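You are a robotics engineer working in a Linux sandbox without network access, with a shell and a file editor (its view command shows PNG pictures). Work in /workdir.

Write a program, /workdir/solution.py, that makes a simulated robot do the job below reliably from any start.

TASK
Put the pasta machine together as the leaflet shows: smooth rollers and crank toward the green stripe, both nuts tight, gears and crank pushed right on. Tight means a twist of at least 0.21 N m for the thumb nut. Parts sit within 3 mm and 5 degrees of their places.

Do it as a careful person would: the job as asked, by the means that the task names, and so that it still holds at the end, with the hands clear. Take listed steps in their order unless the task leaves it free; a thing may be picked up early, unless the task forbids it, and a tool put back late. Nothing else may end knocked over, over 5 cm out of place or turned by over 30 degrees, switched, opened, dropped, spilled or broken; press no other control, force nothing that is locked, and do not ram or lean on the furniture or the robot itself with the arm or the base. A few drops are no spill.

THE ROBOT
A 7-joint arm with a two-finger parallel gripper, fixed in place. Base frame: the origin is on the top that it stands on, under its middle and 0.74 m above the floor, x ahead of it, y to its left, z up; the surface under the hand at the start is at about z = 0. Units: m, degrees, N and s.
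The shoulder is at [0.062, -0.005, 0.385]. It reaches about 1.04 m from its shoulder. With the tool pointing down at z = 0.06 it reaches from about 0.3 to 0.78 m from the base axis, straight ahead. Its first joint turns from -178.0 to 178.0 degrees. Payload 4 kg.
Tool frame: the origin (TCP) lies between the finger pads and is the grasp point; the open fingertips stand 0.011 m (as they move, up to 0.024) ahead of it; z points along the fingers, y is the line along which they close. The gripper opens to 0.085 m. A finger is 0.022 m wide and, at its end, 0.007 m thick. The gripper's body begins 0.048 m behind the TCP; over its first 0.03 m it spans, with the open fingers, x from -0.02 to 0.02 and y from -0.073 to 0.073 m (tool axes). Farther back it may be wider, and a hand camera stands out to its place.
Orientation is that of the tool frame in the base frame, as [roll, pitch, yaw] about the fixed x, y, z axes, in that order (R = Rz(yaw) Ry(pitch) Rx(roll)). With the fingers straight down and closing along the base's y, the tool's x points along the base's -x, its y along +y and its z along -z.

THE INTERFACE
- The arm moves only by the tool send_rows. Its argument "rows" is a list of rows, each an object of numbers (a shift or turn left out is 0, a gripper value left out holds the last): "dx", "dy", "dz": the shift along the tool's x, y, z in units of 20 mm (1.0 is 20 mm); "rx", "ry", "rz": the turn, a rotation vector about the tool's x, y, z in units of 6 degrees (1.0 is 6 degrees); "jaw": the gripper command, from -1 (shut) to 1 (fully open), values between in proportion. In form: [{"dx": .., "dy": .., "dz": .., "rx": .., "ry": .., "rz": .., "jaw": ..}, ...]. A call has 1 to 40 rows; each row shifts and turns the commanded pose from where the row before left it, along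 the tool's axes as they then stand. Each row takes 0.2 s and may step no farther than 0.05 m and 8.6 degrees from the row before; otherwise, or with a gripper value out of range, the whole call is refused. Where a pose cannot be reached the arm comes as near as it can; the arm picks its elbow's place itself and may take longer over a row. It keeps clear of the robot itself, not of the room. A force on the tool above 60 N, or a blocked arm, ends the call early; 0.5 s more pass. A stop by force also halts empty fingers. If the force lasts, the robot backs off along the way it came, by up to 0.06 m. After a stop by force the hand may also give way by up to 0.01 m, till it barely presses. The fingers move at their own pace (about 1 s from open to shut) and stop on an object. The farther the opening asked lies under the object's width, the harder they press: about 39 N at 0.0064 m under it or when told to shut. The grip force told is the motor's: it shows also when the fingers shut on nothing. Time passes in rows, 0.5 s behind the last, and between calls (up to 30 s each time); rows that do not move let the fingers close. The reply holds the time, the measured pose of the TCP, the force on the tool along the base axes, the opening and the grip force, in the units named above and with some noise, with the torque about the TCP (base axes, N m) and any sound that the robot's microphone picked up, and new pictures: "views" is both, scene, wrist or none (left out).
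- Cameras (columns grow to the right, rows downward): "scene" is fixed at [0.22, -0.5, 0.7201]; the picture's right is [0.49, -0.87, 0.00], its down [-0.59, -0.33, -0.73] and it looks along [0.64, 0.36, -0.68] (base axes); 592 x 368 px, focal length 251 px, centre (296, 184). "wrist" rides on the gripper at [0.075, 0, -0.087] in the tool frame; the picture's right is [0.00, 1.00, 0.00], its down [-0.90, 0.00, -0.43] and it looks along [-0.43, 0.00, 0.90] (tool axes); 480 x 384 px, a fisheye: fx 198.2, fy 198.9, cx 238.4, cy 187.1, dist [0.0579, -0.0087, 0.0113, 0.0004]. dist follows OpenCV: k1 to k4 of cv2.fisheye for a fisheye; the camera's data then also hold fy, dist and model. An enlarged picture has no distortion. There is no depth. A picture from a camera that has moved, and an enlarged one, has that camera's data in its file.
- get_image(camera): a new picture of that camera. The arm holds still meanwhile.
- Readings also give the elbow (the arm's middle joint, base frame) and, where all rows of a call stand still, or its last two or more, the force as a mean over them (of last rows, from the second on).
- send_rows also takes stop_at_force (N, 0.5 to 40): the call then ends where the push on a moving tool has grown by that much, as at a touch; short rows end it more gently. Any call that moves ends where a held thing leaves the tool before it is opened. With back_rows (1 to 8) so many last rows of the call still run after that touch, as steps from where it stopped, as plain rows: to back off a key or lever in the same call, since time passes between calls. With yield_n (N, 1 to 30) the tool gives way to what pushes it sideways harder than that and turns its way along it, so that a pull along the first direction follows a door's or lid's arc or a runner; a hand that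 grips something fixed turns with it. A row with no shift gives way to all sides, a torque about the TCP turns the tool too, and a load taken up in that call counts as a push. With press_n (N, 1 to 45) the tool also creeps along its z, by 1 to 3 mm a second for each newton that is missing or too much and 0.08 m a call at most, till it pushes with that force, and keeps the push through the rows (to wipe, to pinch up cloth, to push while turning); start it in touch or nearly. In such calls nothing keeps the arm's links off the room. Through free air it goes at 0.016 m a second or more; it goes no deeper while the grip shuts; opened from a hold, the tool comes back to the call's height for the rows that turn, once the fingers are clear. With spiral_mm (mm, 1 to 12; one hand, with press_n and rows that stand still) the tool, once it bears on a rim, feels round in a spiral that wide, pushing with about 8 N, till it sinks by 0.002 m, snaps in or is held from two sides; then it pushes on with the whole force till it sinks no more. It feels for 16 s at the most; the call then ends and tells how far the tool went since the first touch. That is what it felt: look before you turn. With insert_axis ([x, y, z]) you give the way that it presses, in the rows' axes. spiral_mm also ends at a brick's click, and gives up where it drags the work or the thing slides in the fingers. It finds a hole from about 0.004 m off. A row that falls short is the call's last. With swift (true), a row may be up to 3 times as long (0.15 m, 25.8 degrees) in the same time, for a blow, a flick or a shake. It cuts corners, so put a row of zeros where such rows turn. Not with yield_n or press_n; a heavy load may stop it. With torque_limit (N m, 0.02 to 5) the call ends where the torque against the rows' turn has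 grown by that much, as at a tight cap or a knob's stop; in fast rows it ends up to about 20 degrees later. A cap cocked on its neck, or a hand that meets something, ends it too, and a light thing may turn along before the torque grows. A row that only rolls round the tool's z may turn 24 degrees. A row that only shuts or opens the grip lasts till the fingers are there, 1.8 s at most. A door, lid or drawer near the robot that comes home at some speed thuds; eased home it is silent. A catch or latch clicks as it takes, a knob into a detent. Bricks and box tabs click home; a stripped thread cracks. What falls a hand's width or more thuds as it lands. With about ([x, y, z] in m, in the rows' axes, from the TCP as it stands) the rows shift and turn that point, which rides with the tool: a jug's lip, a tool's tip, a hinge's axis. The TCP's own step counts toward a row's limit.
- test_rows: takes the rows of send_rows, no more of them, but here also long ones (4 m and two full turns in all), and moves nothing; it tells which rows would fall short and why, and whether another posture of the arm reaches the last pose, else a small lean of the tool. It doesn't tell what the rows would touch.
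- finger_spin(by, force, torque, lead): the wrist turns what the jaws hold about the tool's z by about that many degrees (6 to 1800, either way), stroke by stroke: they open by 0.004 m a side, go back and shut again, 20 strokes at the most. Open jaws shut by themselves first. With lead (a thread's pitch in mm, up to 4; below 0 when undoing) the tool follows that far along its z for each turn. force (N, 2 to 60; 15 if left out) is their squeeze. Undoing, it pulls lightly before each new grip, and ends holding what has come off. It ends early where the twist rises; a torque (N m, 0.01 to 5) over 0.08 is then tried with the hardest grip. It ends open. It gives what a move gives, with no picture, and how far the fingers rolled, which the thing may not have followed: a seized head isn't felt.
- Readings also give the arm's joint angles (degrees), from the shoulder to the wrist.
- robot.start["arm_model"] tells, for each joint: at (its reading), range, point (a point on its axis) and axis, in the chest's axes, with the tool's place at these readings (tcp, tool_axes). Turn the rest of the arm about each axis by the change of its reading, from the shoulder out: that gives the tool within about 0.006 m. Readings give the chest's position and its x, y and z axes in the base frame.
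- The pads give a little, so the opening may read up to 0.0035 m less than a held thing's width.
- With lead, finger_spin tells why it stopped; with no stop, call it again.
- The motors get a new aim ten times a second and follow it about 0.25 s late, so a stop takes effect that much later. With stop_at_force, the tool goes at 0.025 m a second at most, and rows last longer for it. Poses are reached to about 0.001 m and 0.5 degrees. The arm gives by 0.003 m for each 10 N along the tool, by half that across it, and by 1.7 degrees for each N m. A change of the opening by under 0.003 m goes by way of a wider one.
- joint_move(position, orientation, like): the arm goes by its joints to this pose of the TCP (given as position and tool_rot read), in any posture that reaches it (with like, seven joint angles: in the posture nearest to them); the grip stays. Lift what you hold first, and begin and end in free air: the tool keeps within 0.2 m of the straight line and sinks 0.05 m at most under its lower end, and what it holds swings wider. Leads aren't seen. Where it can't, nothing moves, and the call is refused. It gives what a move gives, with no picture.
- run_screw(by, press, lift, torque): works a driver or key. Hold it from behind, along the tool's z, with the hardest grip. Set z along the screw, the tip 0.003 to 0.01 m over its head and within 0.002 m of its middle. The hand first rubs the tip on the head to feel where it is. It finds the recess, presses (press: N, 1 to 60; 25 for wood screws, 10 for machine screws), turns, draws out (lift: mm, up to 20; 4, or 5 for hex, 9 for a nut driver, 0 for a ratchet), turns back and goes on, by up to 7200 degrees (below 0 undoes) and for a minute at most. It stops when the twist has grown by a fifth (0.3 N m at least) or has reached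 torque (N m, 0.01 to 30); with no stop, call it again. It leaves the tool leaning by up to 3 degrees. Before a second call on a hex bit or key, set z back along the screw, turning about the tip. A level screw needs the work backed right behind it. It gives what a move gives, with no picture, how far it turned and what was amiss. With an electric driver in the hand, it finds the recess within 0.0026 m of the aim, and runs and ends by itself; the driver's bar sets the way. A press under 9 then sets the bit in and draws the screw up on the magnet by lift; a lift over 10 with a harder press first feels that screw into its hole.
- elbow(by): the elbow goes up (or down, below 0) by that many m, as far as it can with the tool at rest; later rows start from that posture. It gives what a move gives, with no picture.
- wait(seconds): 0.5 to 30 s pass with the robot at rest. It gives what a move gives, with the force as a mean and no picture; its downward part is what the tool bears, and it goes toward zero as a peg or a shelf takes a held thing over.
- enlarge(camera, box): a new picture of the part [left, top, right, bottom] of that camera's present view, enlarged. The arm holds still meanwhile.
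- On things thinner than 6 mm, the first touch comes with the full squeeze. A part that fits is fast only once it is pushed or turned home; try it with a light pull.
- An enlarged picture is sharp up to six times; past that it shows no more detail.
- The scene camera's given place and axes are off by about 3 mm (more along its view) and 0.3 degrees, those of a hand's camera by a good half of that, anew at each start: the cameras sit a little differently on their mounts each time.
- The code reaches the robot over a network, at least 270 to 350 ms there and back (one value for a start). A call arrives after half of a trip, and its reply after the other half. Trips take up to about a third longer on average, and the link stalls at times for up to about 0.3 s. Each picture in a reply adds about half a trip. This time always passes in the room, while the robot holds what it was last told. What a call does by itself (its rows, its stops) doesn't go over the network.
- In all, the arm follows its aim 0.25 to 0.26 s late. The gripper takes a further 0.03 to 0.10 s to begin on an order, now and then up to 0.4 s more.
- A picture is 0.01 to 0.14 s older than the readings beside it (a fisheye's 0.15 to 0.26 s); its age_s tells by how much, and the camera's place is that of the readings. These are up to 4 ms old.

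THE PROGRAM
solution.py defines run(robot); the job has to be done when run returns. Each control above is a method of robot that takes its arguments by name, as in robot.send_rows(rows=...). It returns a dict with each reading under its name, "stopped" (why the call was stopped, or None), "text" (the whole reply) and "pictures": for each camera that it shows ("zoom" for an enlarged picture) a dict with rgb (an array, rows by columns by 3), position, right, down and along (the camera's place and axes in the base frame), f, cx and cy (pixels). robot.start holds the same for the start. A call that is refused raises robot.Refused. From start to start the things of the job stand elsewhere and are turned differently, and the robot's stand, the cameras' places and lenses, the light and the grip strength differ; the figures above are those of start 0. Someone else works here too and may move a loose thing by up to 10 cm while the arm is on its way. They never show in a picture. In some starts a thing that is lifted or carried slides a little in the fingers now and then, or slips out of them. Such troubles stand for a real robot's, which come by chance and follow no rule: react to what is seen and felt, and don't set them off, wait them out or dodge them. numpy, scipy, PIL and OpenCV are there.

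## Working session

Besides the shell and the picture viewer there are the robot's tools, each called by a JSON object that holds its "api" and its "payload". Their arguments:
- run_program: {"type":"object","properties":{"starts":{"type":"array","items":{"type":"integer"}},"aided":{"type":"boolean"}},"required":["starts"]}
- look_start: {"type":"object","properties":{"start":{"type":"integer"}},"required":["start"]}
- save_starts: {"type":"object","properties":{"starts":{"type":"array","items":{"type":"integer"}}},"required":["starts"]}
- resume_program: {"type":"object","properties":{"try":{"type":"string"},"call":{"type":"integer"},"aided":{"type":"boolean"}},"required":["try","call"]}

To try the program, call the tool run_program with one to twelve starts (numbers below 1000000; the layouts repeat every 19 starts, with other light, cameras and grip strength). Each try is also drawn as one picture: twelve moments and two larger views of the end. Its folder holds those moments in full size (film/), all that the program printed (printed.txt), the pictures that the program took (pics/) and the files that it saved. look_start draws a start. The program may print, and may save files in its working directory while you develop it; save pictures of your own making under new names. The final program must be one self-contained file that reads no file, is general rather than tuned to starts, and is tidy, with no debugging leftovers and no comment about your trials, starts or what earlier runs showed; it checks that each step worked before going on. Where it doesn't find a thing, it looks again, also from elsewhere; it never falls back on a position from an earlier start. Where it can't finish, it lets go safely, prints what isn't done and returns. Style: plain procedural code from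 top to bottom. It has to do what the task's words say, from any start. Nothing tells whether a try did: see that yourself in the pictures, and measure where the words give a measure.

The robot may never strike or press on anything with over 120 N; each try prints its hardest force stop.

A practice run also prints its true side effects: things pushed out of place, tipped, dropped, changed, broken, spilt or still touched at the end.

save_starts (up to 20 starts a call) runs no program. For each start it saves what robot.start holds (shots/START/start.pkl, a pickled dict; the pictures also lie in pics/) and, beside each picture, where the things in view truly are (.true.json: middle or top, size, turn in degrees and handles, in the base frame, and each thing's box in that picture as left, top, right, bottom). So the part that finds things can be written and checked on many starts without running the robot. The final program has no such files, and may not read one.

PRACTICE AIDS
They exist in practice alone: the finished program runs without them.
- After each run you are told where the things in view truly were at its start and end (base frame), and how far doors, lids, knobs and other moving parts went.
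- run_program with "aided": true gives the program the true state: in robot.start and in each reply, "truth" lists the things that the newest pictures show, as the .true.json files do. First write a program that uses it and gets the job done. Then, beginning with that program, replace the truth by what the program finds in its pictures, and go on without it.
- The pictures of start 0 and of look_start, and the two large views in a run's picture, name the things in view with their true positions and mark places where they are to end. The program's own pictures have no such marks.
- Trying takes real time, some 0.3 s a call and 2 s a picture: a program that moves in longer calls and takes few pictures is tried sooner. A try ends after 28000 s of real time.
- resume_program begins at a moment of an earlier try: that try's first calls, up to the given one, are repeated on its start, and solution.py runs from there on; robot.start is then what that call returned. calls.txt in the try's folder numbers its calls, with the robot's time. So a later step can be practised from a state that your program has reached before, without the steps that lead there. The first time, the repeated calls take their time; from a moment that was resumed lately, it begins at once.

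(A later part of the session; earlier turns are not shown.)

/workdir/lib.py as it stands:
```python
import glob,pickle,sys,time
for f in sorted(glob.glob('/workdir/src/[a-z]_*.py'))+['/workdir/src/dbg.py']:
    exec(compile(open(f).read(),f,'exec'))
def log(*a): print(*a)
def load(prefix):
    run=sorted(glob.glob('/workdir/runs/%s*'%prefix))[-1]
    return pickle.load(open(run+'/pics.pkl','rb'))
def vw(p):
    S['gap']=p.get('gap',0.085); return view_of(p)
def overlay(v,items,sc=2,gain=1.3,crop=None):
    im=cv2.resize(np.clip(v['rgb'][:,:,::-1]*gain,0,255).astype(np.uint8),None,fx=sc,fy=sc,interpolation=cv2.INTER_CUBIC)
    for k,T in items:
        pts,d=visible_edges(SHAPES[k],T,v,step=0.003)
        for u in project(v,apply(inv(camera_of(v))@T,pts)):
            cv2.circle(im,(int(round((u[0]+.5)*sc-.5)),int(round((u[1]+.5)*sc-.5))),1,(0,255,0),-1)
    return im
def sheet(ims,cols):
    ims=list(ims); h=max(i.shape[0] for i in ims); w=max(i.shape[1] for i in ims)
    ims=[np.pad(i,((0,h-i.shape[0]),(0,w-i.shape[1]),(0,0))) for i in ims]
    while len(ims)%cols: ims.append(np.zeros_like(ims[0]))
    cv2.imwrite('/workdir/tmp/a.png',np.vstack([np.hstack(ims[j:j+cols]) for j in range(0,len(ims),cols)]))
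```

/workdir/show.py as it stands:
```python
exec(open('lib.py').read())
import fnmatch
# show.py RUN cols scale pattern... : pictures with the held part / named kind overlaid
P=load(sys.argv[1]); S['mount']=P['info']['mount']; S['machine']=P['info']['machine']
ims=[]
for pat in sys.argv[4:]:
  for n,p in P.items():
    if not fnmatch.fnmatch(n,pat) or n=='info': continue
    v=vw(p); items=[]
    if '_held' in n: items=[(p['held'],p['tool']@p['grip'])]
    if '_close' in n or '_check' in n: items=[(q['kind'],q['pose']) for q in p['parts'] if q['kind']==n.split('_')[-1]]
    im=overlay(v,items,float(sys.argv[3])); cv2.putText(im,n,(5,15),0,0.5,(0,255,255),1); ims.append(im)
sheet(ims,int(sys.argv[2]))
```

```bash
cd /workdir && grep -E "#(388|390|421|422|424|426) " runs/024_start30/log.txt | cut -c1-200; cat runs/024_start30/calls.txt | sed -n 405,412p;  for r in 28 30 37; do grep -E "rolled" runs/023_start$r/log.txt | cut -c1-170; done; python3 show.py 024_start30 4 1.0 '*nut' > /dev/null
```

```text
    #388 t1297 (81.1 0.9 182.2 | -0.2 -0.9 -44.6) F [-0.4  0.6 -0.2] M [-0.01  0.01  0.  ] g41.5/0 q 39 52 44 82 -38 61 -168 fingers rolled: 900.0 strokes: 6
    #390 t1359 (80.4 0.9 180.9 | -0.5 -0.9 -44.2) F [-0.8  0.4 -0.3] M [ 0.   -0.03  0.  ] g41.9/0 q 40 52 45 82 -39 61 -167 fingers rolled: 720.0 strokes: 5
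    #421 t1397 (81.8 1.3 181.1 | 0.0 -1.1 -72.6) F [ 0.4 -0.1  0.2] M [-0.04 -0.01  0.02] g35.9/0 q 51 87 107 82 -89 107 -176
    #422 t1399 (80.6 0.4 181.6 | 0.4 -0.9 -44.5) F [-1.2  0.9  1.3] M [-0.01 -0.01  0.02] g35.9/0 q 51 80 97 82 -81 97 -147
    #424 t1417 (75.5 2.8 181.5 | 1.1 1.5 135.9) F [ 0.  -0.3 -0.1] M [0.03 0.01 0.04] g0.0/14 q 50 63 71 84 -60 74 26 fingers rolled: 0.0 strokes: 0 stopped: the grip shut on nothing
    #426 t1420 (75.5 2.8 181.5 | 1.1 1.5 135.9) F [-0.4  0.3 -0.2] M [-0.01  0.04 -0.01] g0.0/14 q 50 63 71 84 -60 74 26 fingers rolled: 0.0 strokes: 0 stopped: the jaws are shut, and hold nothing
405 1224.5 s finger_spin
406 1296.6 s finger_spin
407 1297.0 s enlarge
408 1359.0 s finger_spin
409 1359.5 s enlarge
410 1361.1 s send_rows
411 1362.5 s send_rows
412 1363.9 s send_rows
    #259 t644 (-80.7 0.1 185.6 | 0.3 -0.3 -162.5) F [-0.1  0.4  0.1] M [ 0.02 -0.02  0.02] g41.7/0 q 55 52 41 79 -36 62 -170 fingers rolled: 900.0 strokes: 6
    #260 t717 (-80.4 -0.0 183.4 | -0.2 -0.3 -162.9) F [-0.3  0.1  0.2] M [-0.01  0.   -0.02] g41.7/0 q 56 52 42 79 -36 62 -171 fingers rolled: 900.0 strokes: 6
    #261 t798 (-79.9 -0.2 183.0 | -0.5 0.8 -58.4) F [-0.6 -0.1  1. ] M [-0.01  0.03 -0.02] g41.8/0 q 43 47 17 79 -14 55 -82 fingers rolled: 676.0 strokes: 8
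    #262 t880 (-79.6 0.1 182.9 | -1.3 0.1 -135.0) F [ 0.1 -0.  -0.2] M [-0.02  0.01  0.01] g41.8/0 q 53 50 36 79 -30 60 -148 fingers rolled: 797.0 strokes: 7
    #263 t923 (-80.9 -0.0 183.2 | 0.4 1.3 -25.6) F [0.3 0.9 0.2] M [-0.01  0.04 -0.03] g42.5/0 q 39 47 8 78 -6 55 -55 fingers rolled: 232.0 strokes: 4 stopped: the twist 
    #279 t1016 (80.0 0.4 186.7 | 0.5 -0.2 -169.9) F [-0.  -0.1  1. ] M [-0.01  0.04  0.04] g42.1/0 q 79 43 52 107 -43 52 -175 fingers rolled: 890.0 strokes: 6
    #280 t1088 (80.0 0.2 183.4 | 0.0 -0.8 -169.9) F [-0.1  0.  -0.1] M [0.   0.01 0.05] g42.1/0 q 79 43 53 107 -44 52 -175 fingers rolled: 900.0 strokes: 6
    #281 t1154 (81.0 0.2 182.5 | -0.2 -0.6 -169.8) F [-0.  -0.5 -0.3] M [ 0.03 -0.02 -0.03] g42.1/0 q 79 43 52 107 -43 52 -176 fingers rolled: 720.0 strokes: 5
    #282 t1227 (79.6 0.8 182.0 | -0.3 0.4 -57.0) F [0.3 0.4 0.6] M [-0.01  0.02  0.05] g41.5/0 q 59 35 20 106 -17 42 -87 fingers rolled: 608.0 strokes: 6
    #283 t1290 (80.2 0.6 182.8 | -0.4 -0.5 -167.2) F [-0.3  1.  -0.3] M [ 0.    0.04 -0.02] g42.4/0 q 78 42 49 107 -40 50 -176 fingers rolled: 651.0 strokes: 7
    #284 t1339 (79.9 0.3 182.6 | -0.3 0.3 -8.6) F [-0.5 -0.5  0.2] M [-0.03 -0.03  0.  ] g42.7/0 q 49 34 5 106 -5 40 -50 fingers rolled: 243.0 strokes: 5 stopped: the twi
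    #383 t935 (-80.0 1.1 187.3 | 0.3 -0.2 -72.4) F [ 0.2  0.2 -0.1] M [ 0.   -0.01  0.  ] g42.0/0 q 41 42 56 110 -45 52 -170 fingers rolled: 810.0 strokes: 6
    #384 t1008 (-79.5 0.4 184.4 | -0.4 -0.3 -72.5) F [-0.1 -0.5  1.4] M [0.01 0.02 0.01] g42.0/0 q 42 44 58 110 -46 53 -170 fingers rolled: 900.0 strokes: 6
    #385 t1076 (-79.5 0.8 182.6 | -0.3 1.1 27.8) F [ 0.8 -0.4  0.6] M [-0.04 -0.01  0.05] g42.0/0 q 28 36 32 109 -26 43 -89 fingers rolled: 620.0 strokes: 6
    #386 t1126 (-79.4 0.7 183.8 | -0.6 0.8 -16.2) F [-1.6 -0.7 -0.3] M [ 0.01 -0.04  0.  ] g42.0/0 q 35 39 44 109 -35 47 -124 fingers rolled: 403.0 strokes: 5 stopped: th
    #405 t1224 (80.4 1.2 183.5 | 0.0 -0.7 -44.3) F [ 0.4  0.1 -0.3] M [-0.01 -0.01  0.01] g41.4/0 q 38 51 41 82 -36 60 -169 fingers rolled: 800.0 strokes: 5
    #406 t1297 (81.1 0.8 182.3 | -0.2 -0.9 -44.6) F [ 0.8  1.3 -0.2] M [ 0.    0.   -0.03] g41.4/0 q 39 52 44 82 -38 61 -168 fingers rolled: 900.0 strokes: 6
    #407 t1359 (80.8 0.8 181.2 | -0.5 -0.6 -44.6) F [-1.3 -0.3 -0.4] M [-0.01  0.04  0.  ] g42.0/0 q 40 52 45 81 -39 62 -168 fingers rolled: 720.0 strokes: 5
    #408 t1420 (80.0 0.9 181.1 | -0.3 0.4 21.3) F [0.1 0.3 0. ] M [-0.01  0.01  0.  ] g42.0/0 q 32 49 29 80 -25 58 -111 fingers rolled: 474.0 strokes: 5
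    #409 t1484 (80.8 0.8 182.0 | -0.7 0.1 -38.4) F [ 0.2 -0.4 -0.1] M [0.   0.   0.01] g42.0/0 q 39 52 44 80 -37 62 -163 fingers rolled: 601.0 strokes: 6
    #410 t1558 (79.7 0.9 182.7 | -0.4 0.5 -38.7) F [ 0.2 -0.9 -0.9] M [-0.03 -0.    0.01] g42.0/0 q 38 52 43 80 -37 63 -163 fingers rolled: 721.0 strokes: 6
    #268 t670 (-79.8 0.1 183.9 | 0.1 -0.6 -72.1) F [-0.3  0.6 -0.2] M [-0.01 -0.02 -0.03] g41.5/0 q 41 43 55 110 -45 51 -170 fingers rolled: 810.0 strokes: 6
    #269 t743 (-79.8 0.1 181.0 | -0.7 -1.0 -72.1) F [0.  0.3 0. ] M [ 0.    0.   -0.03] g41.5/0 q 43 44 58 110 -47 52 -169 fingers rolled: 900.0 strokes: 6
    #270 t797 (-79.3 0.2 180.0 | -0.0 0.5 34.7) F [-0.6 -0.4 -0.5] M [ 0.03  0.01 -0.01] g41.5/0 q 26 36 30 109 -25 42 -82 fingers rolled: 464.0 strokes: 5 stopped: the t
    #288 t899 (80.3 -0.6 187.0 | 0.6 0.4 -38.9) F [ 0.4 -0.1  0.8] M [ 0.02 -0.01  0.01] g41.7/0 q 38 52 43 80 -38 64 -162 fingers rolled: 1010.0 strokes: 6
    #289 t971 (80.1 -0.4 184.8 | 0.3 -0.2 -39.6) F [ 0.6 -0.1  0.3] M [-0.   -0.01  0.03] g41.7/0 q 38 51 43 81 -38 62 -163 fingers rolled: 900.0 strokes: 6
    #290 t1010 (80.5 -0.7 185.0 | -0.1 -0.2 115.1) F [-0.9 -0.4 -0.5] M [0.03 0.03 0.  ] g41.2/0 q 18 46 5 79 -4 55 -32 fingers rolled: 244.0 strokes: 4 stopped: the twis
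```

View /workdir/tmp/a.png

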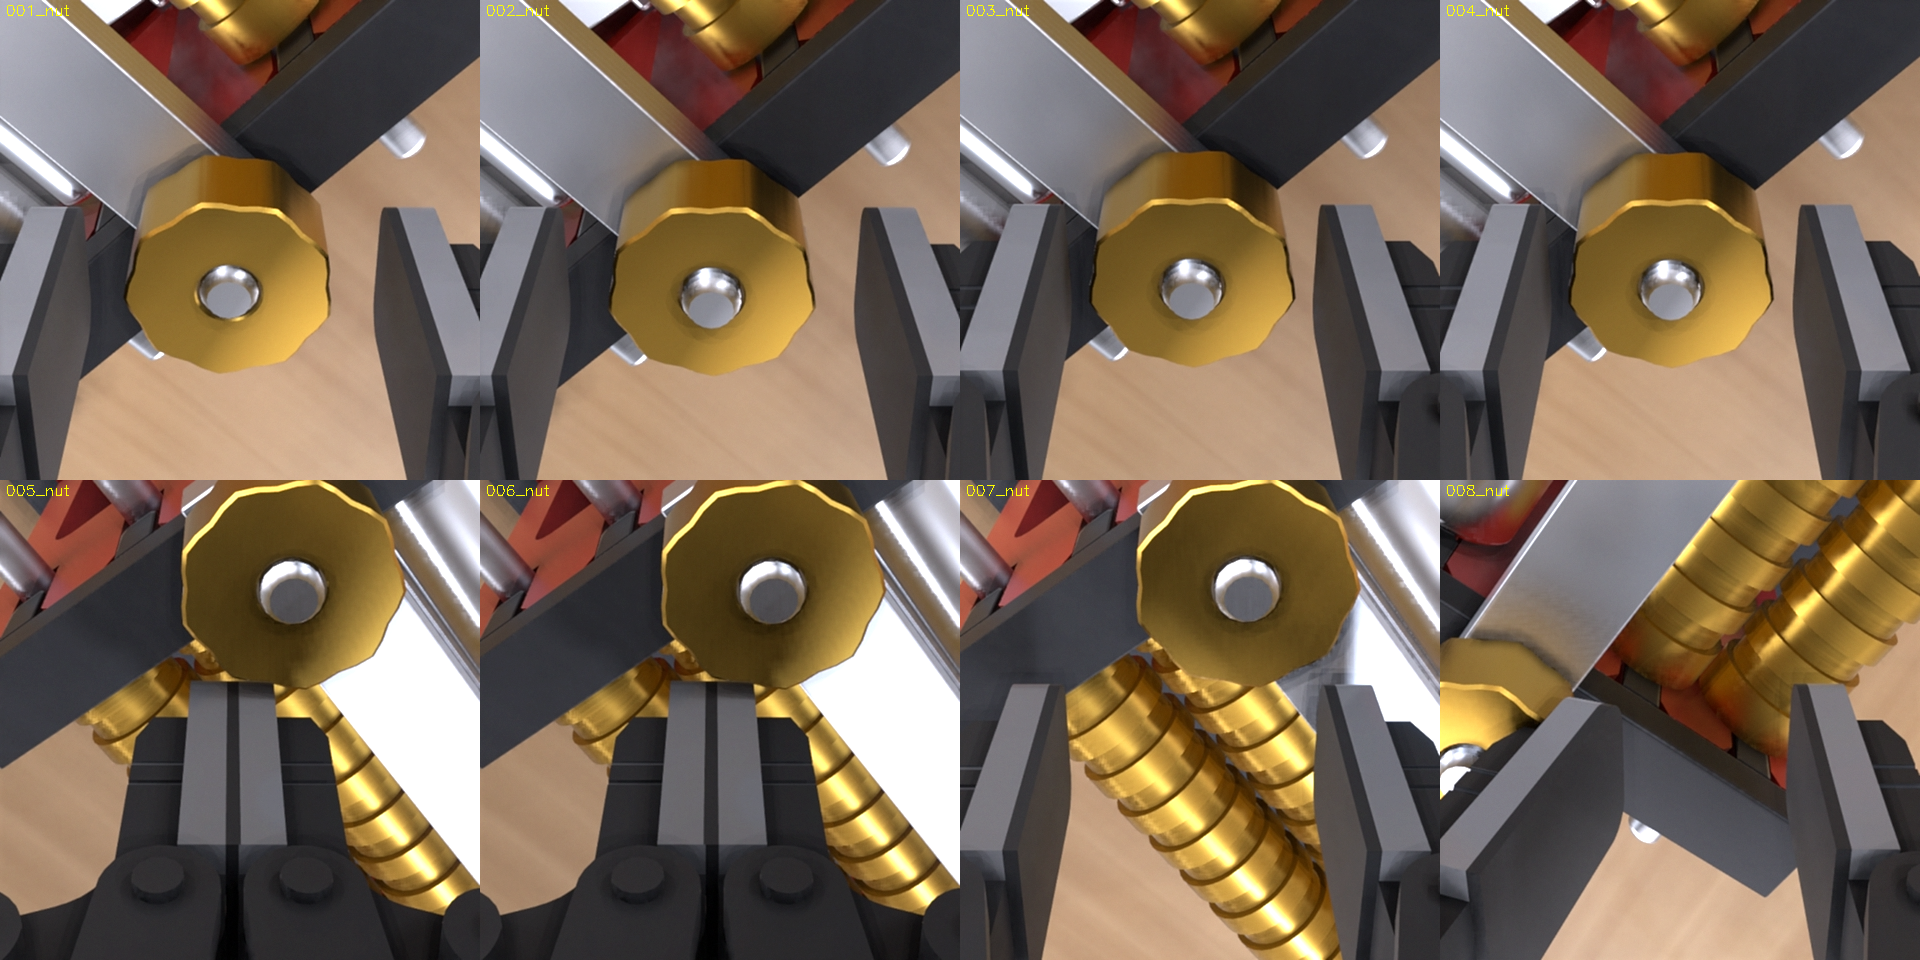

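```bash
cd /workdir; wc -l src/*; cat mk.py; cat m1.py; cat src/a_geo.py src/b_shapes.py
```

```text
    88 src/a_geo.py
   232 src/b_shapes.py
    85 src/c_arm.py
   144 src/d_travel.py
    55 src/dbg.py
   223 src/e_see.py
   162 src/f_machine.py
   275 src/g_survey.py
   277 src/g_zstray.py
   291 src/h_plan.py
   221 src/i_hand.py
   295 src/j_steps.py
    29 src/k_main.py
  2377 total
import sys,glob,pickle,base64
# mk.py MAIN [last=NAME] [from=RUN:MARK[:AS]]
s=''.join(open(f).read() for f in sorted(glob.glob('src/[a-z]_*.py'))+['src/dbg.py']+sys.argv[1].split(','))
for a in sys.argv[2:]:
    k,v=a.split('=')
    if k=='last': s+='\nLAST=%r\n'%v
    if k=='from':
        run,name,*rest=v.split(':'); run=sorted(glob.glob('runs/%s*'%run))[-1]
        call,blob=pickle.load(open(run+'/marks.pkl','rb'))[name]
        s+='\nRESUME=(%r,%d,%r)\n'%(rest[0] if rest else name,call,base64.b64encode(blob).decode()); print('resume try',run[5:],'call',call)
open('solution.py','w').write(s); compile(s,'solution.py','exec')


def setup():
    locate_machine()
    survey()
    for p in S["parts"]: log("  part", p["kind"], fmt(inv(S["machine"]) @ p["pose"]), "%.2f" % p.get("score", 0))


def final():
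    check_gears()
    withdraw()
    print("done")
STEP_NAMES = "frame1 frame2 chute roller1 roller2 roller3 roller4 bar1 bar2 tie nut1 nut2 gear1 gear2 gear3 gear4 crank".split()
STEPS = [("setup", setup)] + [(n, functools.partial(build_step, k)) for k, n in enumerate(STEP_NAMES)] + [("final", final)]
_recover, _anew = recover, look_for_anew
def recover(mishap):
    print("mishap", S.get("step"), type(mishap).__name__[0], "" if isinstance(mishap, Dropped) else str(mishap)[:60], S["held"] and S["held"]["kind"])
    snap("mishap", (0, 0, 0), 0.4)
    _recover(mishap)
def look_for_anew(part):
    print("doubt", S.get("step")); log("DOUBT")
    _anew(part)


def run(robot):
    S.update(parts=[], held=None, mount=np.zeros(6))
    first = restore(robot)
    note(robot.start)
    if first is None:
        S["lens"] = view_of(robot.start["pictures"]["wrist"])
        S["scene"] = {k: v for k, v in view_of(robot.start["pictures"]["scene"]).items() if k not in ("rgb", "tones")}
    elif "machine" in S:
        S.setdefault("table", S["machine"])
        for p in S["parts"]: p.setdefault("astray", False)
    names = [n for n, f in STEPS]
    try:
        for name, step in STEPS[names.index(first) if first else 0:names.index(LAST) + 1 if "LAST" in globals() else None]:
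            S["step"] = name
            mark(name)
            step()
        mark("end")
    except Exception as e:
        import traceback
        log("TROUBLE", traceback.format_exc()); print("TROUBLE", name, repr(e))
        dump()
        snap("trouble", (0, 0, 0), 0.5); keep("trouble", S["robot"].get_image(camera="wrist")["pictures"]["wrist"])
    dump()
import contextlib
import functools
import itertools
import re

import cv2
import numpy as np
from scipy.ndimage import gaussian_filter, maximum_filter
from scipy.spatial.transform import Rotation

X, Y, Z = np.eye(3)
MM = 0.001

# The robot, its last reading, the hand camera's correction and all that is known of the table.
S = {}


class Trouble(Exception):
    """A step did not work."""


class Dropped(Trouble):
    """The part has left the fingers."""


# ---------------------------------------------------------------- poses (4 x 4 matrices)

def unit(v):
    return v / np.maximum(np.linalg.norm(v, axis=-1, keepdims=True), 1e-12)


def shift(x=0.0, y=0.0, z=0.0):
    T = np.eye(4)
    T[:3, 3] = x, y, z
    return T


def turn(axis, degrees):
    x, y, z = axis
    K = np.array([[0, -z, y], [z, 0, -x], [-y, x, 0]])
    a = np.radians(degrees)
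    T = np.eye(4)
    T[:3, :3] += np.sin(a) * K + (1 - np.cos(a)) * K @ K
    return T


def pose(place, axes):
    T = shift(*place)
    T[:3, :3] = axes
    return T


def twist(v):
    return pose(v[:3], Rotation.from_rotvec(v[3:]).as_matrix())


def untwist(T):
    return np.r_[T[:3, 3], Rotation.from_matrix(T[:3, :3]).as_rotvec()]


def inv(T):
    return pose(-T[:3, :3].T @ T[:3, 3], T[:3, :3].T)


def apply(T, points):
    return np.asarray(points) @ T[:3, :3].T + T[:3, 3]


def flat(x, y, yaw, z=0.0):
    return shift(x, y, z) @ turn(Z, yaw)


def heading(T):
    return np.degrees(np.arctan2(T[1, 0], T[0, 0]))


def apart(A, B):
    """Distance (m) and angle (degrees) between two poses."""
    d = untwist(inv(A) @ B)
    return np.linalg.norm(d[:3]), np.degrees(np.linalg.norm(d[3:]))


def across(axis):
    u = unit(np.cross(axis, Z if abs(axis[2]) < 0.9 else X))
    return u, np.cross(axis, u)


DOWN = turn(Y, 180)


# ---------------------------------------------------------------- shapes of the parts (written in mm)
# A shape has edges to look for (lines, rings, the sides of rods), convex solids that hide them
# and boxes that the hand keeps clear of. A part lies on its z = 0.

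def new_shape():
    return {"lines": [], "rings": [], "rods": [], "solids": [], "boxes": []}


def add_lines(shape, corners, closed=True):
    corners = np.array(corners, float) * MM
    for i in range(len(corners) - (0 if closed else 1)):
        shape["lines"].append((corners[i], corners[(i + 1) % len(corners)]))


def add_ring(shape, middle, axis, radius):
    shape["rings"].append((np.array(middle) * MM, axis, radius * MM))


def add_prism(shape, profile, x):
    for end in x:
        add_lines(shape, [(end, y, z) for y, z in profile])
    for y, z in profile:
        add_lines(shape, [(x[0], y, z), (x[1], y, z)], False)


def box(x, y, z):
    return np.sort(np.array([x, y, z], float), axis=1).T * MM


def box_solid(corners):
    return np.vstack([np.eye(3), -np.eye(3)]), np.r_[corners[1], -corners[0]]


def add_block(shape, x, y, z, edges=True):
    shape["boxes"].append(box(x, y, z))
    shape["solids"].append(box_solid(box(x, y, z)))
    if edges:
        add_prism(shape, [(y[0], z[0]), (y[1], z[0]), (y[1], z[1]), (y[0], z[1])], x)


def add_rod(shape, a, b, radius, rims=(True, True)):
    axis = unit(np.array(b, float) - a)
    for end, rim in zip((a, b), rims):
        if rim:
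            add_ring(shape, end, axis, radius)
    a, b, radius = np.array(a) * MM, np.array(b) * MM, radius * MM
    shape["rods"].append((a, b, radius))
    u, v = across(axis)
    angles = np.arange(12) * np.pi / 6
    normals = np.outer(np.cos(angles), u) + np.outer(np.sin(angles), v)
    shape["solids"].append((np.vstack([normals, axis, -axis]), np.r_[normals @ a + 0.966 * radius, axis @ b, -axis @ a]))
    width = radius * (1 - np.abs(axis))
    shape["boxes"].append(np.array([np.minimum(a, b) - width, np.maximum(a, b) + width]))


def base_shape():
    shape = new_shape()
    add_block(shape, (-107, 107), (-74.7, 74.7), (0, 10), False)
    add_lines(shape, [(-107, -74.7, 10), (107, -74.7, 10), (107, 74.7, 10), (-107, 74.7, 10)])
    for side in (-1, 1):
        add_lines(shape, [(60 * side, -62.5, 10.2), (60 * side, -73, 10.2)], False)
        add_rod(shape, (80 * side, 0, 10), (80 * side, 0, 168.8), 4, (False, False))
        add_ring(shape, (80 * side, 0, 169.8), Z, 3)
    return shape


def frame_shape():
    shape = new_shape()
    profile = [(-62, 5), (-62, 124)]
    for y in (-47, -22, 22, 47):
        profile += [(y - 6.8, 124), (y - 4.55, 119), (y - 4.55, 101), (y + 4.55, 101), (y + 4.55, 119), (y + 6.8, 124)]
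    add_prism(shape, profile + [(62, 124), (62, 5)], (-8, 8))
    add_ring(shape, (0, 0, 124), Z, 4.55)
    add_block(shape, (-14, 14), (-62, 62), (0, 4))
    for y, z in (((-62, 62), (0, 18)), ((-62, 62), (82, 101)), ((-62, -48), (18, 82)), ((-12, 12), (18, 82)), ((48, 62), (18, 82))):
        add_block(shape, (-8, 8), y, z, False)
    for side in (-1, 1):
        add_prism(shape, [(12 * side, 18), (48 * side, 18), (48 * side, 82), (12 * side, 82)], (-8, 8))
    for y in ((-62, -51.6), (-42.4, -26.6), (-17.4, 17.4), (26.6, 42.4), (51.6, 62)):
        add_block(shape, (-8, 8), y, (101, 124), False)
    return shape


def chute_shape():
    shape = new_shape()
    add_prism(shape, [(-55, 0), (-55, 4), (-6, 42), (-6, 62), (6, 62), (6, 42), (55, 4), (55, 0)], (-64, 64))
    add_block(shape, (-64, 64), (-6, 6), (0, 62), False)
    slope = unit(np.array([0, 38, 49]))
    depth = slope @ [0, 55, 4]
    shape["solids"].append((np.array([slope, slope * [1, -1, 1], X, -X, -Z]), np.array([depth, depth, 64, 64, 0]) * MM))
    shape["boxes"] += [box((-64, 64), (-y, y), (0, z)) for y, z in ((55, 17), (38, 30), (22, 42))]
    return shape


def roller_shape():
    shape = new_shape()
    add_rod(shape, (-71, 0, 12), (71, 0, 12), 12)
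    for side in (-1, 1):
        add_rod(shape, (71 * side, 0, 12), (108 * side, 0, 12), 4, (False, True))
    return shape


def bar_shape():
    shape = new_shape()
    add_block(shape, (-8, 8), (-62, 62), (13.5, 22.5))
    add_ring(shape, (0, 0, 22.5), Z, 4.85)
    for y in (-47, -22, 22, 47):
        add_block(shape, (-8, 8), (y - 3.8, y + 3.8), (0, 13.5))
    return shape


def tie_shape():
    shape = new_shape()
    add_block(shape, (-94, 94), (-9, 9), (0, 10))
    for side in (-1, 1):
        add_ring(shape, (80 * side, 0, 10), Z, 4.8)
    return shape


def nut_shape():
    shape = new_shape()
    add_rod(shape, (0, 0, 0), (0, 0, 14), 13.7)
    for z in (0, 14):
        add_ring(shape, (0, 0, z), Z, 4.3)
    return shape


def moved_shape(shape, T):
    """A shape in other axes, which must lie square to its own."""
    R = T[:3, :3]
    return {"lines": [apply(T, line) for line in shape["lines"]],
            "rings": [(apply(T, middle), R @ axis, radius) for middle, axis, radius in shape["rings"]],
            "rods": [(apply(T, a), apply(T, b), radius) for a, b, radius in shape["rods"]],
            "solids": [(normals @ R.T, offsets + normals @ R.T @ T[:3, 3]) for normals, offsets in shape["solids"]],
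            "boxes": [np.sort(apply(T, corners), axis=0) for corners in shape["boxes"]]}


def wheel_shape(spin=None):
    """A gear that stands on its rim: plain, or with its teeth turned by so many degrees."""
    shape = new_shape()
    add_rod(shape, (-7, 0, 12), (7, 0, 12), 13 if spin is None else 11, (spin is None,) * 2)
    shape["boxes"] = [box((-7, 7), (-12, 12), (0, 24))]
    for side in (-1, 1):
        add_ring(shape, (7 * side, 0, 12), X, 4.3)
    if spin is not None:
        shape["rods"] = []
        teeth = [shift(z=0.012) @ turn(X, spin + k * 360 / 14) for k in range(14)]
        flanks = np.array([(0, 10.7, -1.4), (0, 13.4, -0.8), (0, 13.4, 0.8), (0, 10.7, 1.4)]) * MM
        add_prism(shape, np.vstack([apply(T, flanks) for T in teeth])[:, 1:] / MM, (-7, 7))
        tooth = dict(new_shape(), solids=[box_solid(box((-7, 7), (0, 13.4), (-1, 1)))])
        shape["solids"] += [moved_shape(tooth, T)["solids"][0] for T in teeth]
    return shape


def crank_shape():
    shape = new_shape()
    add_rod(shape, (0, 0, 10), (28, 0, 10), 10)
    add_block(shape, (23, 28), (8, 78), (3.5, 16.5))
    add_rod(shape, (28.5, 70, 10), (74.3, 70, 10), 9.9)
    add_ring(shape, (78, 70, 10), X, 7)
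    shape["boxes"][-1][1, 0] = 0.078
    return shape


def leaflet_shape():
    shape = new_shape()
    add_lines(shape, [(-210, 60, 110), (-210, 0, 2), (210, 0, 2), (210, 60, 110)], False)
    shape["boxes"] += [box((-213, 213), (0.52 * z - 5, 230), (z, z + 36)) for z in range(0, 288, 36)]
    return shape


ON_RIM = shift(z=0.012) @ turn(Y, 90) @ shift(z=-0.007)
CRANK_OVER = shift(z=0.01) @ turn(X, 180) @ shift(z=-0.01)
OTHER_WAY_UP = {"wheel": ON_RIM, "crank over": CRANK_OVER}
SHAPES = {"base": base_shape(), "frame": frame_shape(), "chute": chute_shape(), "smooth": roller_shape(),
          "grooved": roller_shape(), "bar": bar_shape(), "tie": tie_shape(), "nut": nut_shape(), "wheel": wheel_shape(),
          "gear": moved_shape(wheel_shape(), inv(ON_RIM)), "crank": crank_shape(),
          "crank over": moved_shape(crank_shape(), CRANK_OVER), "leaflet": leaflet_shape()}
NAMES = {"frame": "side frame", "chute": "chute", "smooth": "smooth roller", "grooved": "grooved roller", "bar": "bearing bar",
         "tie": "tie bar", "nut": "thumb nut", "gear": "gear", "crank": "crank"}
TEETH = {"wheel": [wheel_shape(spin) for spin in np.arange(0, 25, 1.5)]}
TEETH["gear"] = [moved_shape(shape, inv(ON_RIM)) for shape in TEETH["wheel"]]


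def fingertip(gap):
    """How far the fingertips stand ahead of the tool's origin."""
    return 0.011 + 0.057 * (np.sqrt(1 - ((gap / 2 - 0.0053) / 0.057) ** 2) - 0.76)


def finger_boxes(gap):
    tip, half = fingertip(gap) / MM, gap / 2 / MM
    boxes = []
    for side in (-1, 1):
        boxes += [box((-11, 11), (side * half, side * (half + 7)), (tip - 38, tip)),
                  box((-8, 8), (side * half, side * (half + 14)), (tip - 40, tip - 6)),
                  box((-15, 15), (side * half, side * (half + 31)), (tip - 62, tip - 38)),
                  box((-20, 20), (side * min(half, 15), side * min(half + 42, 75)), (-52, tip - 60))]
    return boxes


def hand_boxes(gap):
    wide = min(58 + gap / 3 / MM, 75)
    return finger_boxes(gap) + [box((-20, 20), (-wide, wide), (-98, -48)), box((-40, 40), (-44, 44), (-150, -96)),
                                box((-57, -33), (-35, 35), (-123, -83)), box((62, 99), (-15, 15), (-118, -81)),
                                box((30, 88), (-47, 47), (-200, -128)), box((-48, 48), (-48, 48), (-360, -150))]


def placed(T, boxes):
    """Boxes as middles, axes and half sizes in the base frame."""
    boxes = np.array(boxes)
    return apply(T, boxes.mean(1)), np.tile(T[:3, :3].T, (len(boxes), 1, 1)), (boxes[:, 1] - boxes[:, 0]) / 2


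def joined(groups):
    return tuple(np.concatenate(items) for items in zip(*groups))


def clearance(first, second):
    """The least gap between two sets of placed boxes (by separating axes); below 0 they overlap."""
    reach = np.linalg.norm(first[2], axis=1)[:, None] + np.linalg.norm(second[2], axis=1)
    i, j = np.nonzero(np.linalg.norm(first[0][:, None] - second[0], axis=2) < reach + 0.04)
    if not len(i):
        return 0.04
    a, b = first[1][i], second[1][j]
    mixed = np.cross(a[:, :, None], b[:, None]).reshape(-1, 9, 3)
    axes = np.concatenate([a, b, unit(mixed + 1e-9 * a[:, :1])], axis=1)
    gaps = np.abs(np.einsum("nkd,nd->nk", axes, first[0][i] - second[0][j]))
    gaps -= np.einsum("nke,ne->nk", np.abs(axes @ a.transpose(0, 2, 1)), first[2][i])
    gaps -= np.einsum("nke,ne->nk", np.abs(axes @ b.transpose(0, 2, 1)), second[2][j])
    return min(gaps.max(1).min(), 0.04)
```

```bash
cd /workdir; cat src/c_arm.py src/d_travel.py
```

```text
# ---------------------------------------------------------------- the arm

SHOULDER = np.array([0.06, 0.0, 0.385])
UPPER_ARM, FOREARM, HAND = 0.4208, 0.3143, 0.3096
JOINT_LOW = np.array([-115, -15, -170, 16, -120, 10, -163])
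JOINT_HIGH = np.array([86, 120, 170, 142, 120, 113, 163])
CAMERA = pose([0.075, 0, -0.087], [[0, -0.9021, -0.4315], [1, 0, 0], [0, -0.4315, 0.9021]])


def joints_for(T, slack=0):
    """Elbow-up joint angles for a tool pose, or None where it is out of easy reach."""
    w = T[:3, 3] - HAND * T[:3, 2] - SHOULDER
    d = np.linalg.norm(w)
    if not 0.2 < d < UPPER_ARM + FOREARM:
        return None
    j1 = np.degrees(np.arctan2(w[1], w[0]))
    j2 = 90 - np.degrees(np.arcsin(w[2] / d) + np.arccos((UPPER_ARM**2 + d * d - FOREARM**2) / (2 * UPPER_ARM * d)))
    j4 = 180 - np.degrees(np.arccos((UPPER_ARM**2 + FOREARM**2 - d * d) / (2 * UPPER_ARM * FOREARM)))
    W = (turn(Z, j1) @ turn(Y, j2 + j4))[:3, :3].T @ T[:3, :3]
    j5 = -np.degrees(np.arctan2(W[1, 2], W[0, 2]))
    j6 = np.degrees(np.arccos(np.clip(W[2, 2], -1, 1)))
    j7 = np.degrees(np.arctan2(W[2, 1], W[2, 0]))
    q = np.array([j1, j2, 0, j4, j5, j6, j7])
    slack = slack * np.array([1, 1, 1, 1, 4, 1, 1])
    return q if np.all((q > JOINT_LOW - slack) & (q < JOINT_HIGH + slack)) else None


def tool_at(q):
    T = shift(*SHOULDER) @ turn(Z, q[0]) @ turn(Y, q[1]) @ shift(z=UPPER_ARM) @ turn(Z, -q[2])
    T = T @ turn(Y, q[3]) @ shift(z=FOREARM) @ turn(Z, -q[4]) @ turn(Y, q[5])
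    return T @ turn(Z, 180 - q[6]) @ shift(z=HAND)


def note(reply):
    """Keep the readings of a reply."""
    S["reply"] = reply
    S["tool"] = pose(reply["position"], Rotation.from_euler("xyz", reply["tool_rot"], degrees=True).as_matrix())
    S["gap"] = reply["finger_gap"]
    S["force"] = np.array(reply["contact_force"])
    S["joints"] = np.array(reply["joint angles"])
    trace(reply)
    return reply


def rows_between(A, B, step, swing):
    distance, angle = apart(A, B)
    n = int(max(1, np.ceil(distance / step), np.ceil(angle / swing)))
    d = untwist(inv(A) @ B)
    rows = []
    for i in range(n):
        move = Rotation.from_rotvec(-d[3:] * i / n).apply(d[:3]) / n / 0.02
        spin = np.degrees(d[3:]) / n / 6
        rows.append(dict(zip(("dx", "dy", "dz", "rx", "ry", "rz"), np.r_[move, spin].tolist())))
    return rows


def send(rows, **options):
    for i in range(0, len(rows), 40):
        reply = note(S["robot"].send_rows(rows=rows[i:i + 40], **options))
        if reply["stopped"]:
            break
    return reply["stopped"]


def follow(poses, step=0.04, swing=8.0, rest=0, **options):
    """Go through the poses in straight lines; returns why the arm stopped early, if it did."""
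    rows = []
    for A, B in zip([S["tool"]] + poses[:-1], poses):
        rows += rows_between(A, B, step, swing)
    return send(rows + [{"dz": 0.0}] * rest, **options)


def holding():
    return -0.004 < S["gap"] - S["width"] < 0.0025


def still_holding():
    if S["held"] and not holding():
        raise Dropped("it slipped from the fingers")


def set_gap(gap):
    return send([{"jaw": float(np.clip(gap / 0.0425 - 1, -1, 1))}])


# ---------------------------------------------------------------- moving among the things

TABLE = box((-1500, 1500), (-1500, 1500), (-100, 0))
STAND = [box((-92, 122), (-132, 227), (0, 102)), box((8, 112), (-52, 52), (0, 450)), box((-100, -10), (125, 215), (0, 1200))]


def obstacles(without=None, floor=0.0):
    """All that the hand keeps clear of; loose things count as a little larger than they are."""
    groups = [placed(shift(z=floor), [TABLE]), placed(np.eye(4), STAND)]
    for part in S["parts"]:
        if part is not S["held"] and part is not without:
            middles, axes, halves = placed(part["pose"], SHAPES[part["kind"]]["boxes"])
            groups.append((middles, axes, halves + (0 if part["fitted"] else 0.002)))
    return joined(groups)


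def tallest_loose():
    loose = [part for part in S["parts"] if not part["fitted"] and part is not S["held"] and part["kind"] != "leaflet"]
    return max([corners_of(SHAPES[part["kind"]], part["pose"])[:, 2].max() for part in loose] + [0.0])


def moving_boxes(T, gap, with_load=True):
    groups = [placed(T, hand_boxes(gap))]
    q = joints_for(T, 30)
    if q is not None:
        elbow = shift(*SHOULDER) @ turn(Z, q[0]) @ turn(Y, q[1]) @ shift(z=UPPER_ARM) @ turn(Y, q[3])
        groups.append(placed(elbow, [box((-48, 48), (-60, 60), (0, 314))]))
    if with_load and S["held"]:
        groups.append(placed(T @ S["grip"], SHAPES[S["held"]["kind"]]["boxes"]))
    return joined(groups)


def lifted(T, height):
    """The pose raised, and moved in or out where the arm would be too short or too tightly folded."""
    T = shift(z=height) @ T
    w = T[:3, 3] - HAND * T[:3, 2] - SHOULDER
    out = np.hypot(w[0], w[1])
    within_reach = np.clip(out, *np.sqrt(np.maximum(np.array([0.27, 0.722]) ** 2 - w[2] ** 2, 0.01)))
    return shift(*w[:2] * (within_reach / out - 1)) @ T if height > 0 else T


def kept_low(path, lowest, gap, world):
    """The path brought down, so that a load is raised only where it has to pass over something."""
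    heights = []
    for T in path:
        while T[2, 3] - 0.02 > lowest and joints_for(shift(z=-0.02) @ T) is not None:
            if clearance(moving_boxes(shift(z=-0.02) @ T, gap), world) < 0.022:
                break
            T = shift(z=-0.02) @ T
        heights.append(T[2, 3])
    heights = maximum_filter(np.r_[heights[:-1], path[-1][2, 3]], 5)
    heights = np.minimum(np.maximum.accumulate(heights), np.maximum.accumulate(heights[::-1])[::-1])
    return [shift(z=min(height - T[2, 3], 0)) @ T for height, T in zip(heights, path)]


def route(A, B, gap):
    """Poses from A to B, along the joints' own way and as low as is safely clear of everything."""
    qa, qb = joints_for(A, 5), joints_for(B, 5)
    if qa is None or qb is None:
        return None
    far = np.linalg.norm(A[:2, 3] - B[:2, 3]) > 0.05
    things, world = obstacles(), obstacles(floor=tallest_loose() * far)
    n = int(np.clip(max(np.abs(qa - qb).max() / 7, apart(A, B)[0] / 0.025), 2, 60))
    level = [tool_at(qa + (qb - qa) * k / n) for k in range(n + 1)]
    ends = min(clearance(moving_boxes(T, gap), things) for T in (A, B))
    best = None
    for rise in np.arange(0, 0.36, 0.025):
        top = min(A[2, 3], B[2, 3]) + rise
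        path = [lifted(T, max(top - T[2, 3], 0)) for T in level]
        if any(joints_for(T, 5) is None for T in path):
            continue
        legs = [T @ twist(untwist(inv(T) @ over) * k) for T, over in ((A, path[0]), (B, path[-1])) for k in (0.25, 0.5, 0.75)]
        if min(clearance(moving_boxes(T, gap), things) for T in legs) < min(ends, 0.003) - 0.002:
            continue
        room = min(clearance(moving_boxes(T, gap), world) for T in path)
        if best is None or room > best[0] + 0.002:
            best = room, path
        if room >= 0.022 or (room >= ends - 0.001 > 0.004 and not far):
            break
    if best is None or best[0] < min(0.008, ends - 0.001):
        return None
    path = kept_low(best[1], min(A[2, 3], B[2, 3]), gap, world) if S["held"] else best[1]
    return [T for T in path if apart(T, A)[0] + apart(T, A)[1] > 1e-4] + [B]


def detour(A, B, gap):
    """Poses from A to B by way of a high pose near each of them, with the hand pointing down."""
    stops = []
    for T in (A, B):
        q = joints_for(T, 5)
        options = [] if q is None else [tool_at([q[0] + swing, 17, 0, 100, 0, 63, q[6] * share])
                                        for swing in (0, 25, -25, 50, -50) for share in (0.95, 0.5)]
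        stops += itertools.islice((stop for stop in options if route(T, stop, gap)), 1)
    legs = [route(P, Q, gap) for P, Q in zip([A] + stops, stops + [B])]
    return sum(legs, []) if all(legs) else None


def swing_to(T):
    """Go to a pose by the joints, in the elbow-up posture; both ends must be well clear."""
    angles = Rotation.from_matrix(T[:3, :3]).as_euler("xyz", degrees=True)
    try:
        note(S["robot"].joint_move(position=T[:3, 3].tolist(), orientation=angles.tolist(), like=joints_for(T, 8).tolist()))
    except S["robot"].Refused as refusal:
        log("refused", refusal)
        return False
    return True


def tidy_elbow():
    """Bring the elbow back up over the arm where it has wandered aside."""
    q = joints_for(S["tool"], 5)
    if q is not None and np.abs(q - S["joints"]).max() > 25:
        note(S["robot"].elbow(by=0.3))


def travel(T):
    """Go to a pose over everything that is in the way."""
    for attempt in range(3):
        tidy_elbow()
        gap = max(S["gap"], 0.012)
        path = route(S["tool"], T, gap) or detour(S["tool"], T, gap)
        if path is None:
            raise Trouble("no clear way for the hand")
        stopped = follow(path, step=0.035, swing=7.5, rest=1)
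        if stopped:
            send([{"dz": 0.0}] * 3)
        still_holding()
        if stopped:
            raise Trouble("the hand was stopped on its way: " + stopped)
        distance, angle = apart(S["tool"], T)
        if distance < 0.004 and angle < 2:
            return
    raise Trouble("the hand did not get there")


def settle(T):
    """Work off the error that is left after a move, where it is more than the joints' play."""
    for attempt in range(2):
        distance, angle = apart(S["tool"], T)
        if distance < 0.0008 and angle < 0.6:
            return
        follow([S["tool"] @ twist(untwist(inv(S["tool"]) @ T) * 0.7)], rest=1)
```

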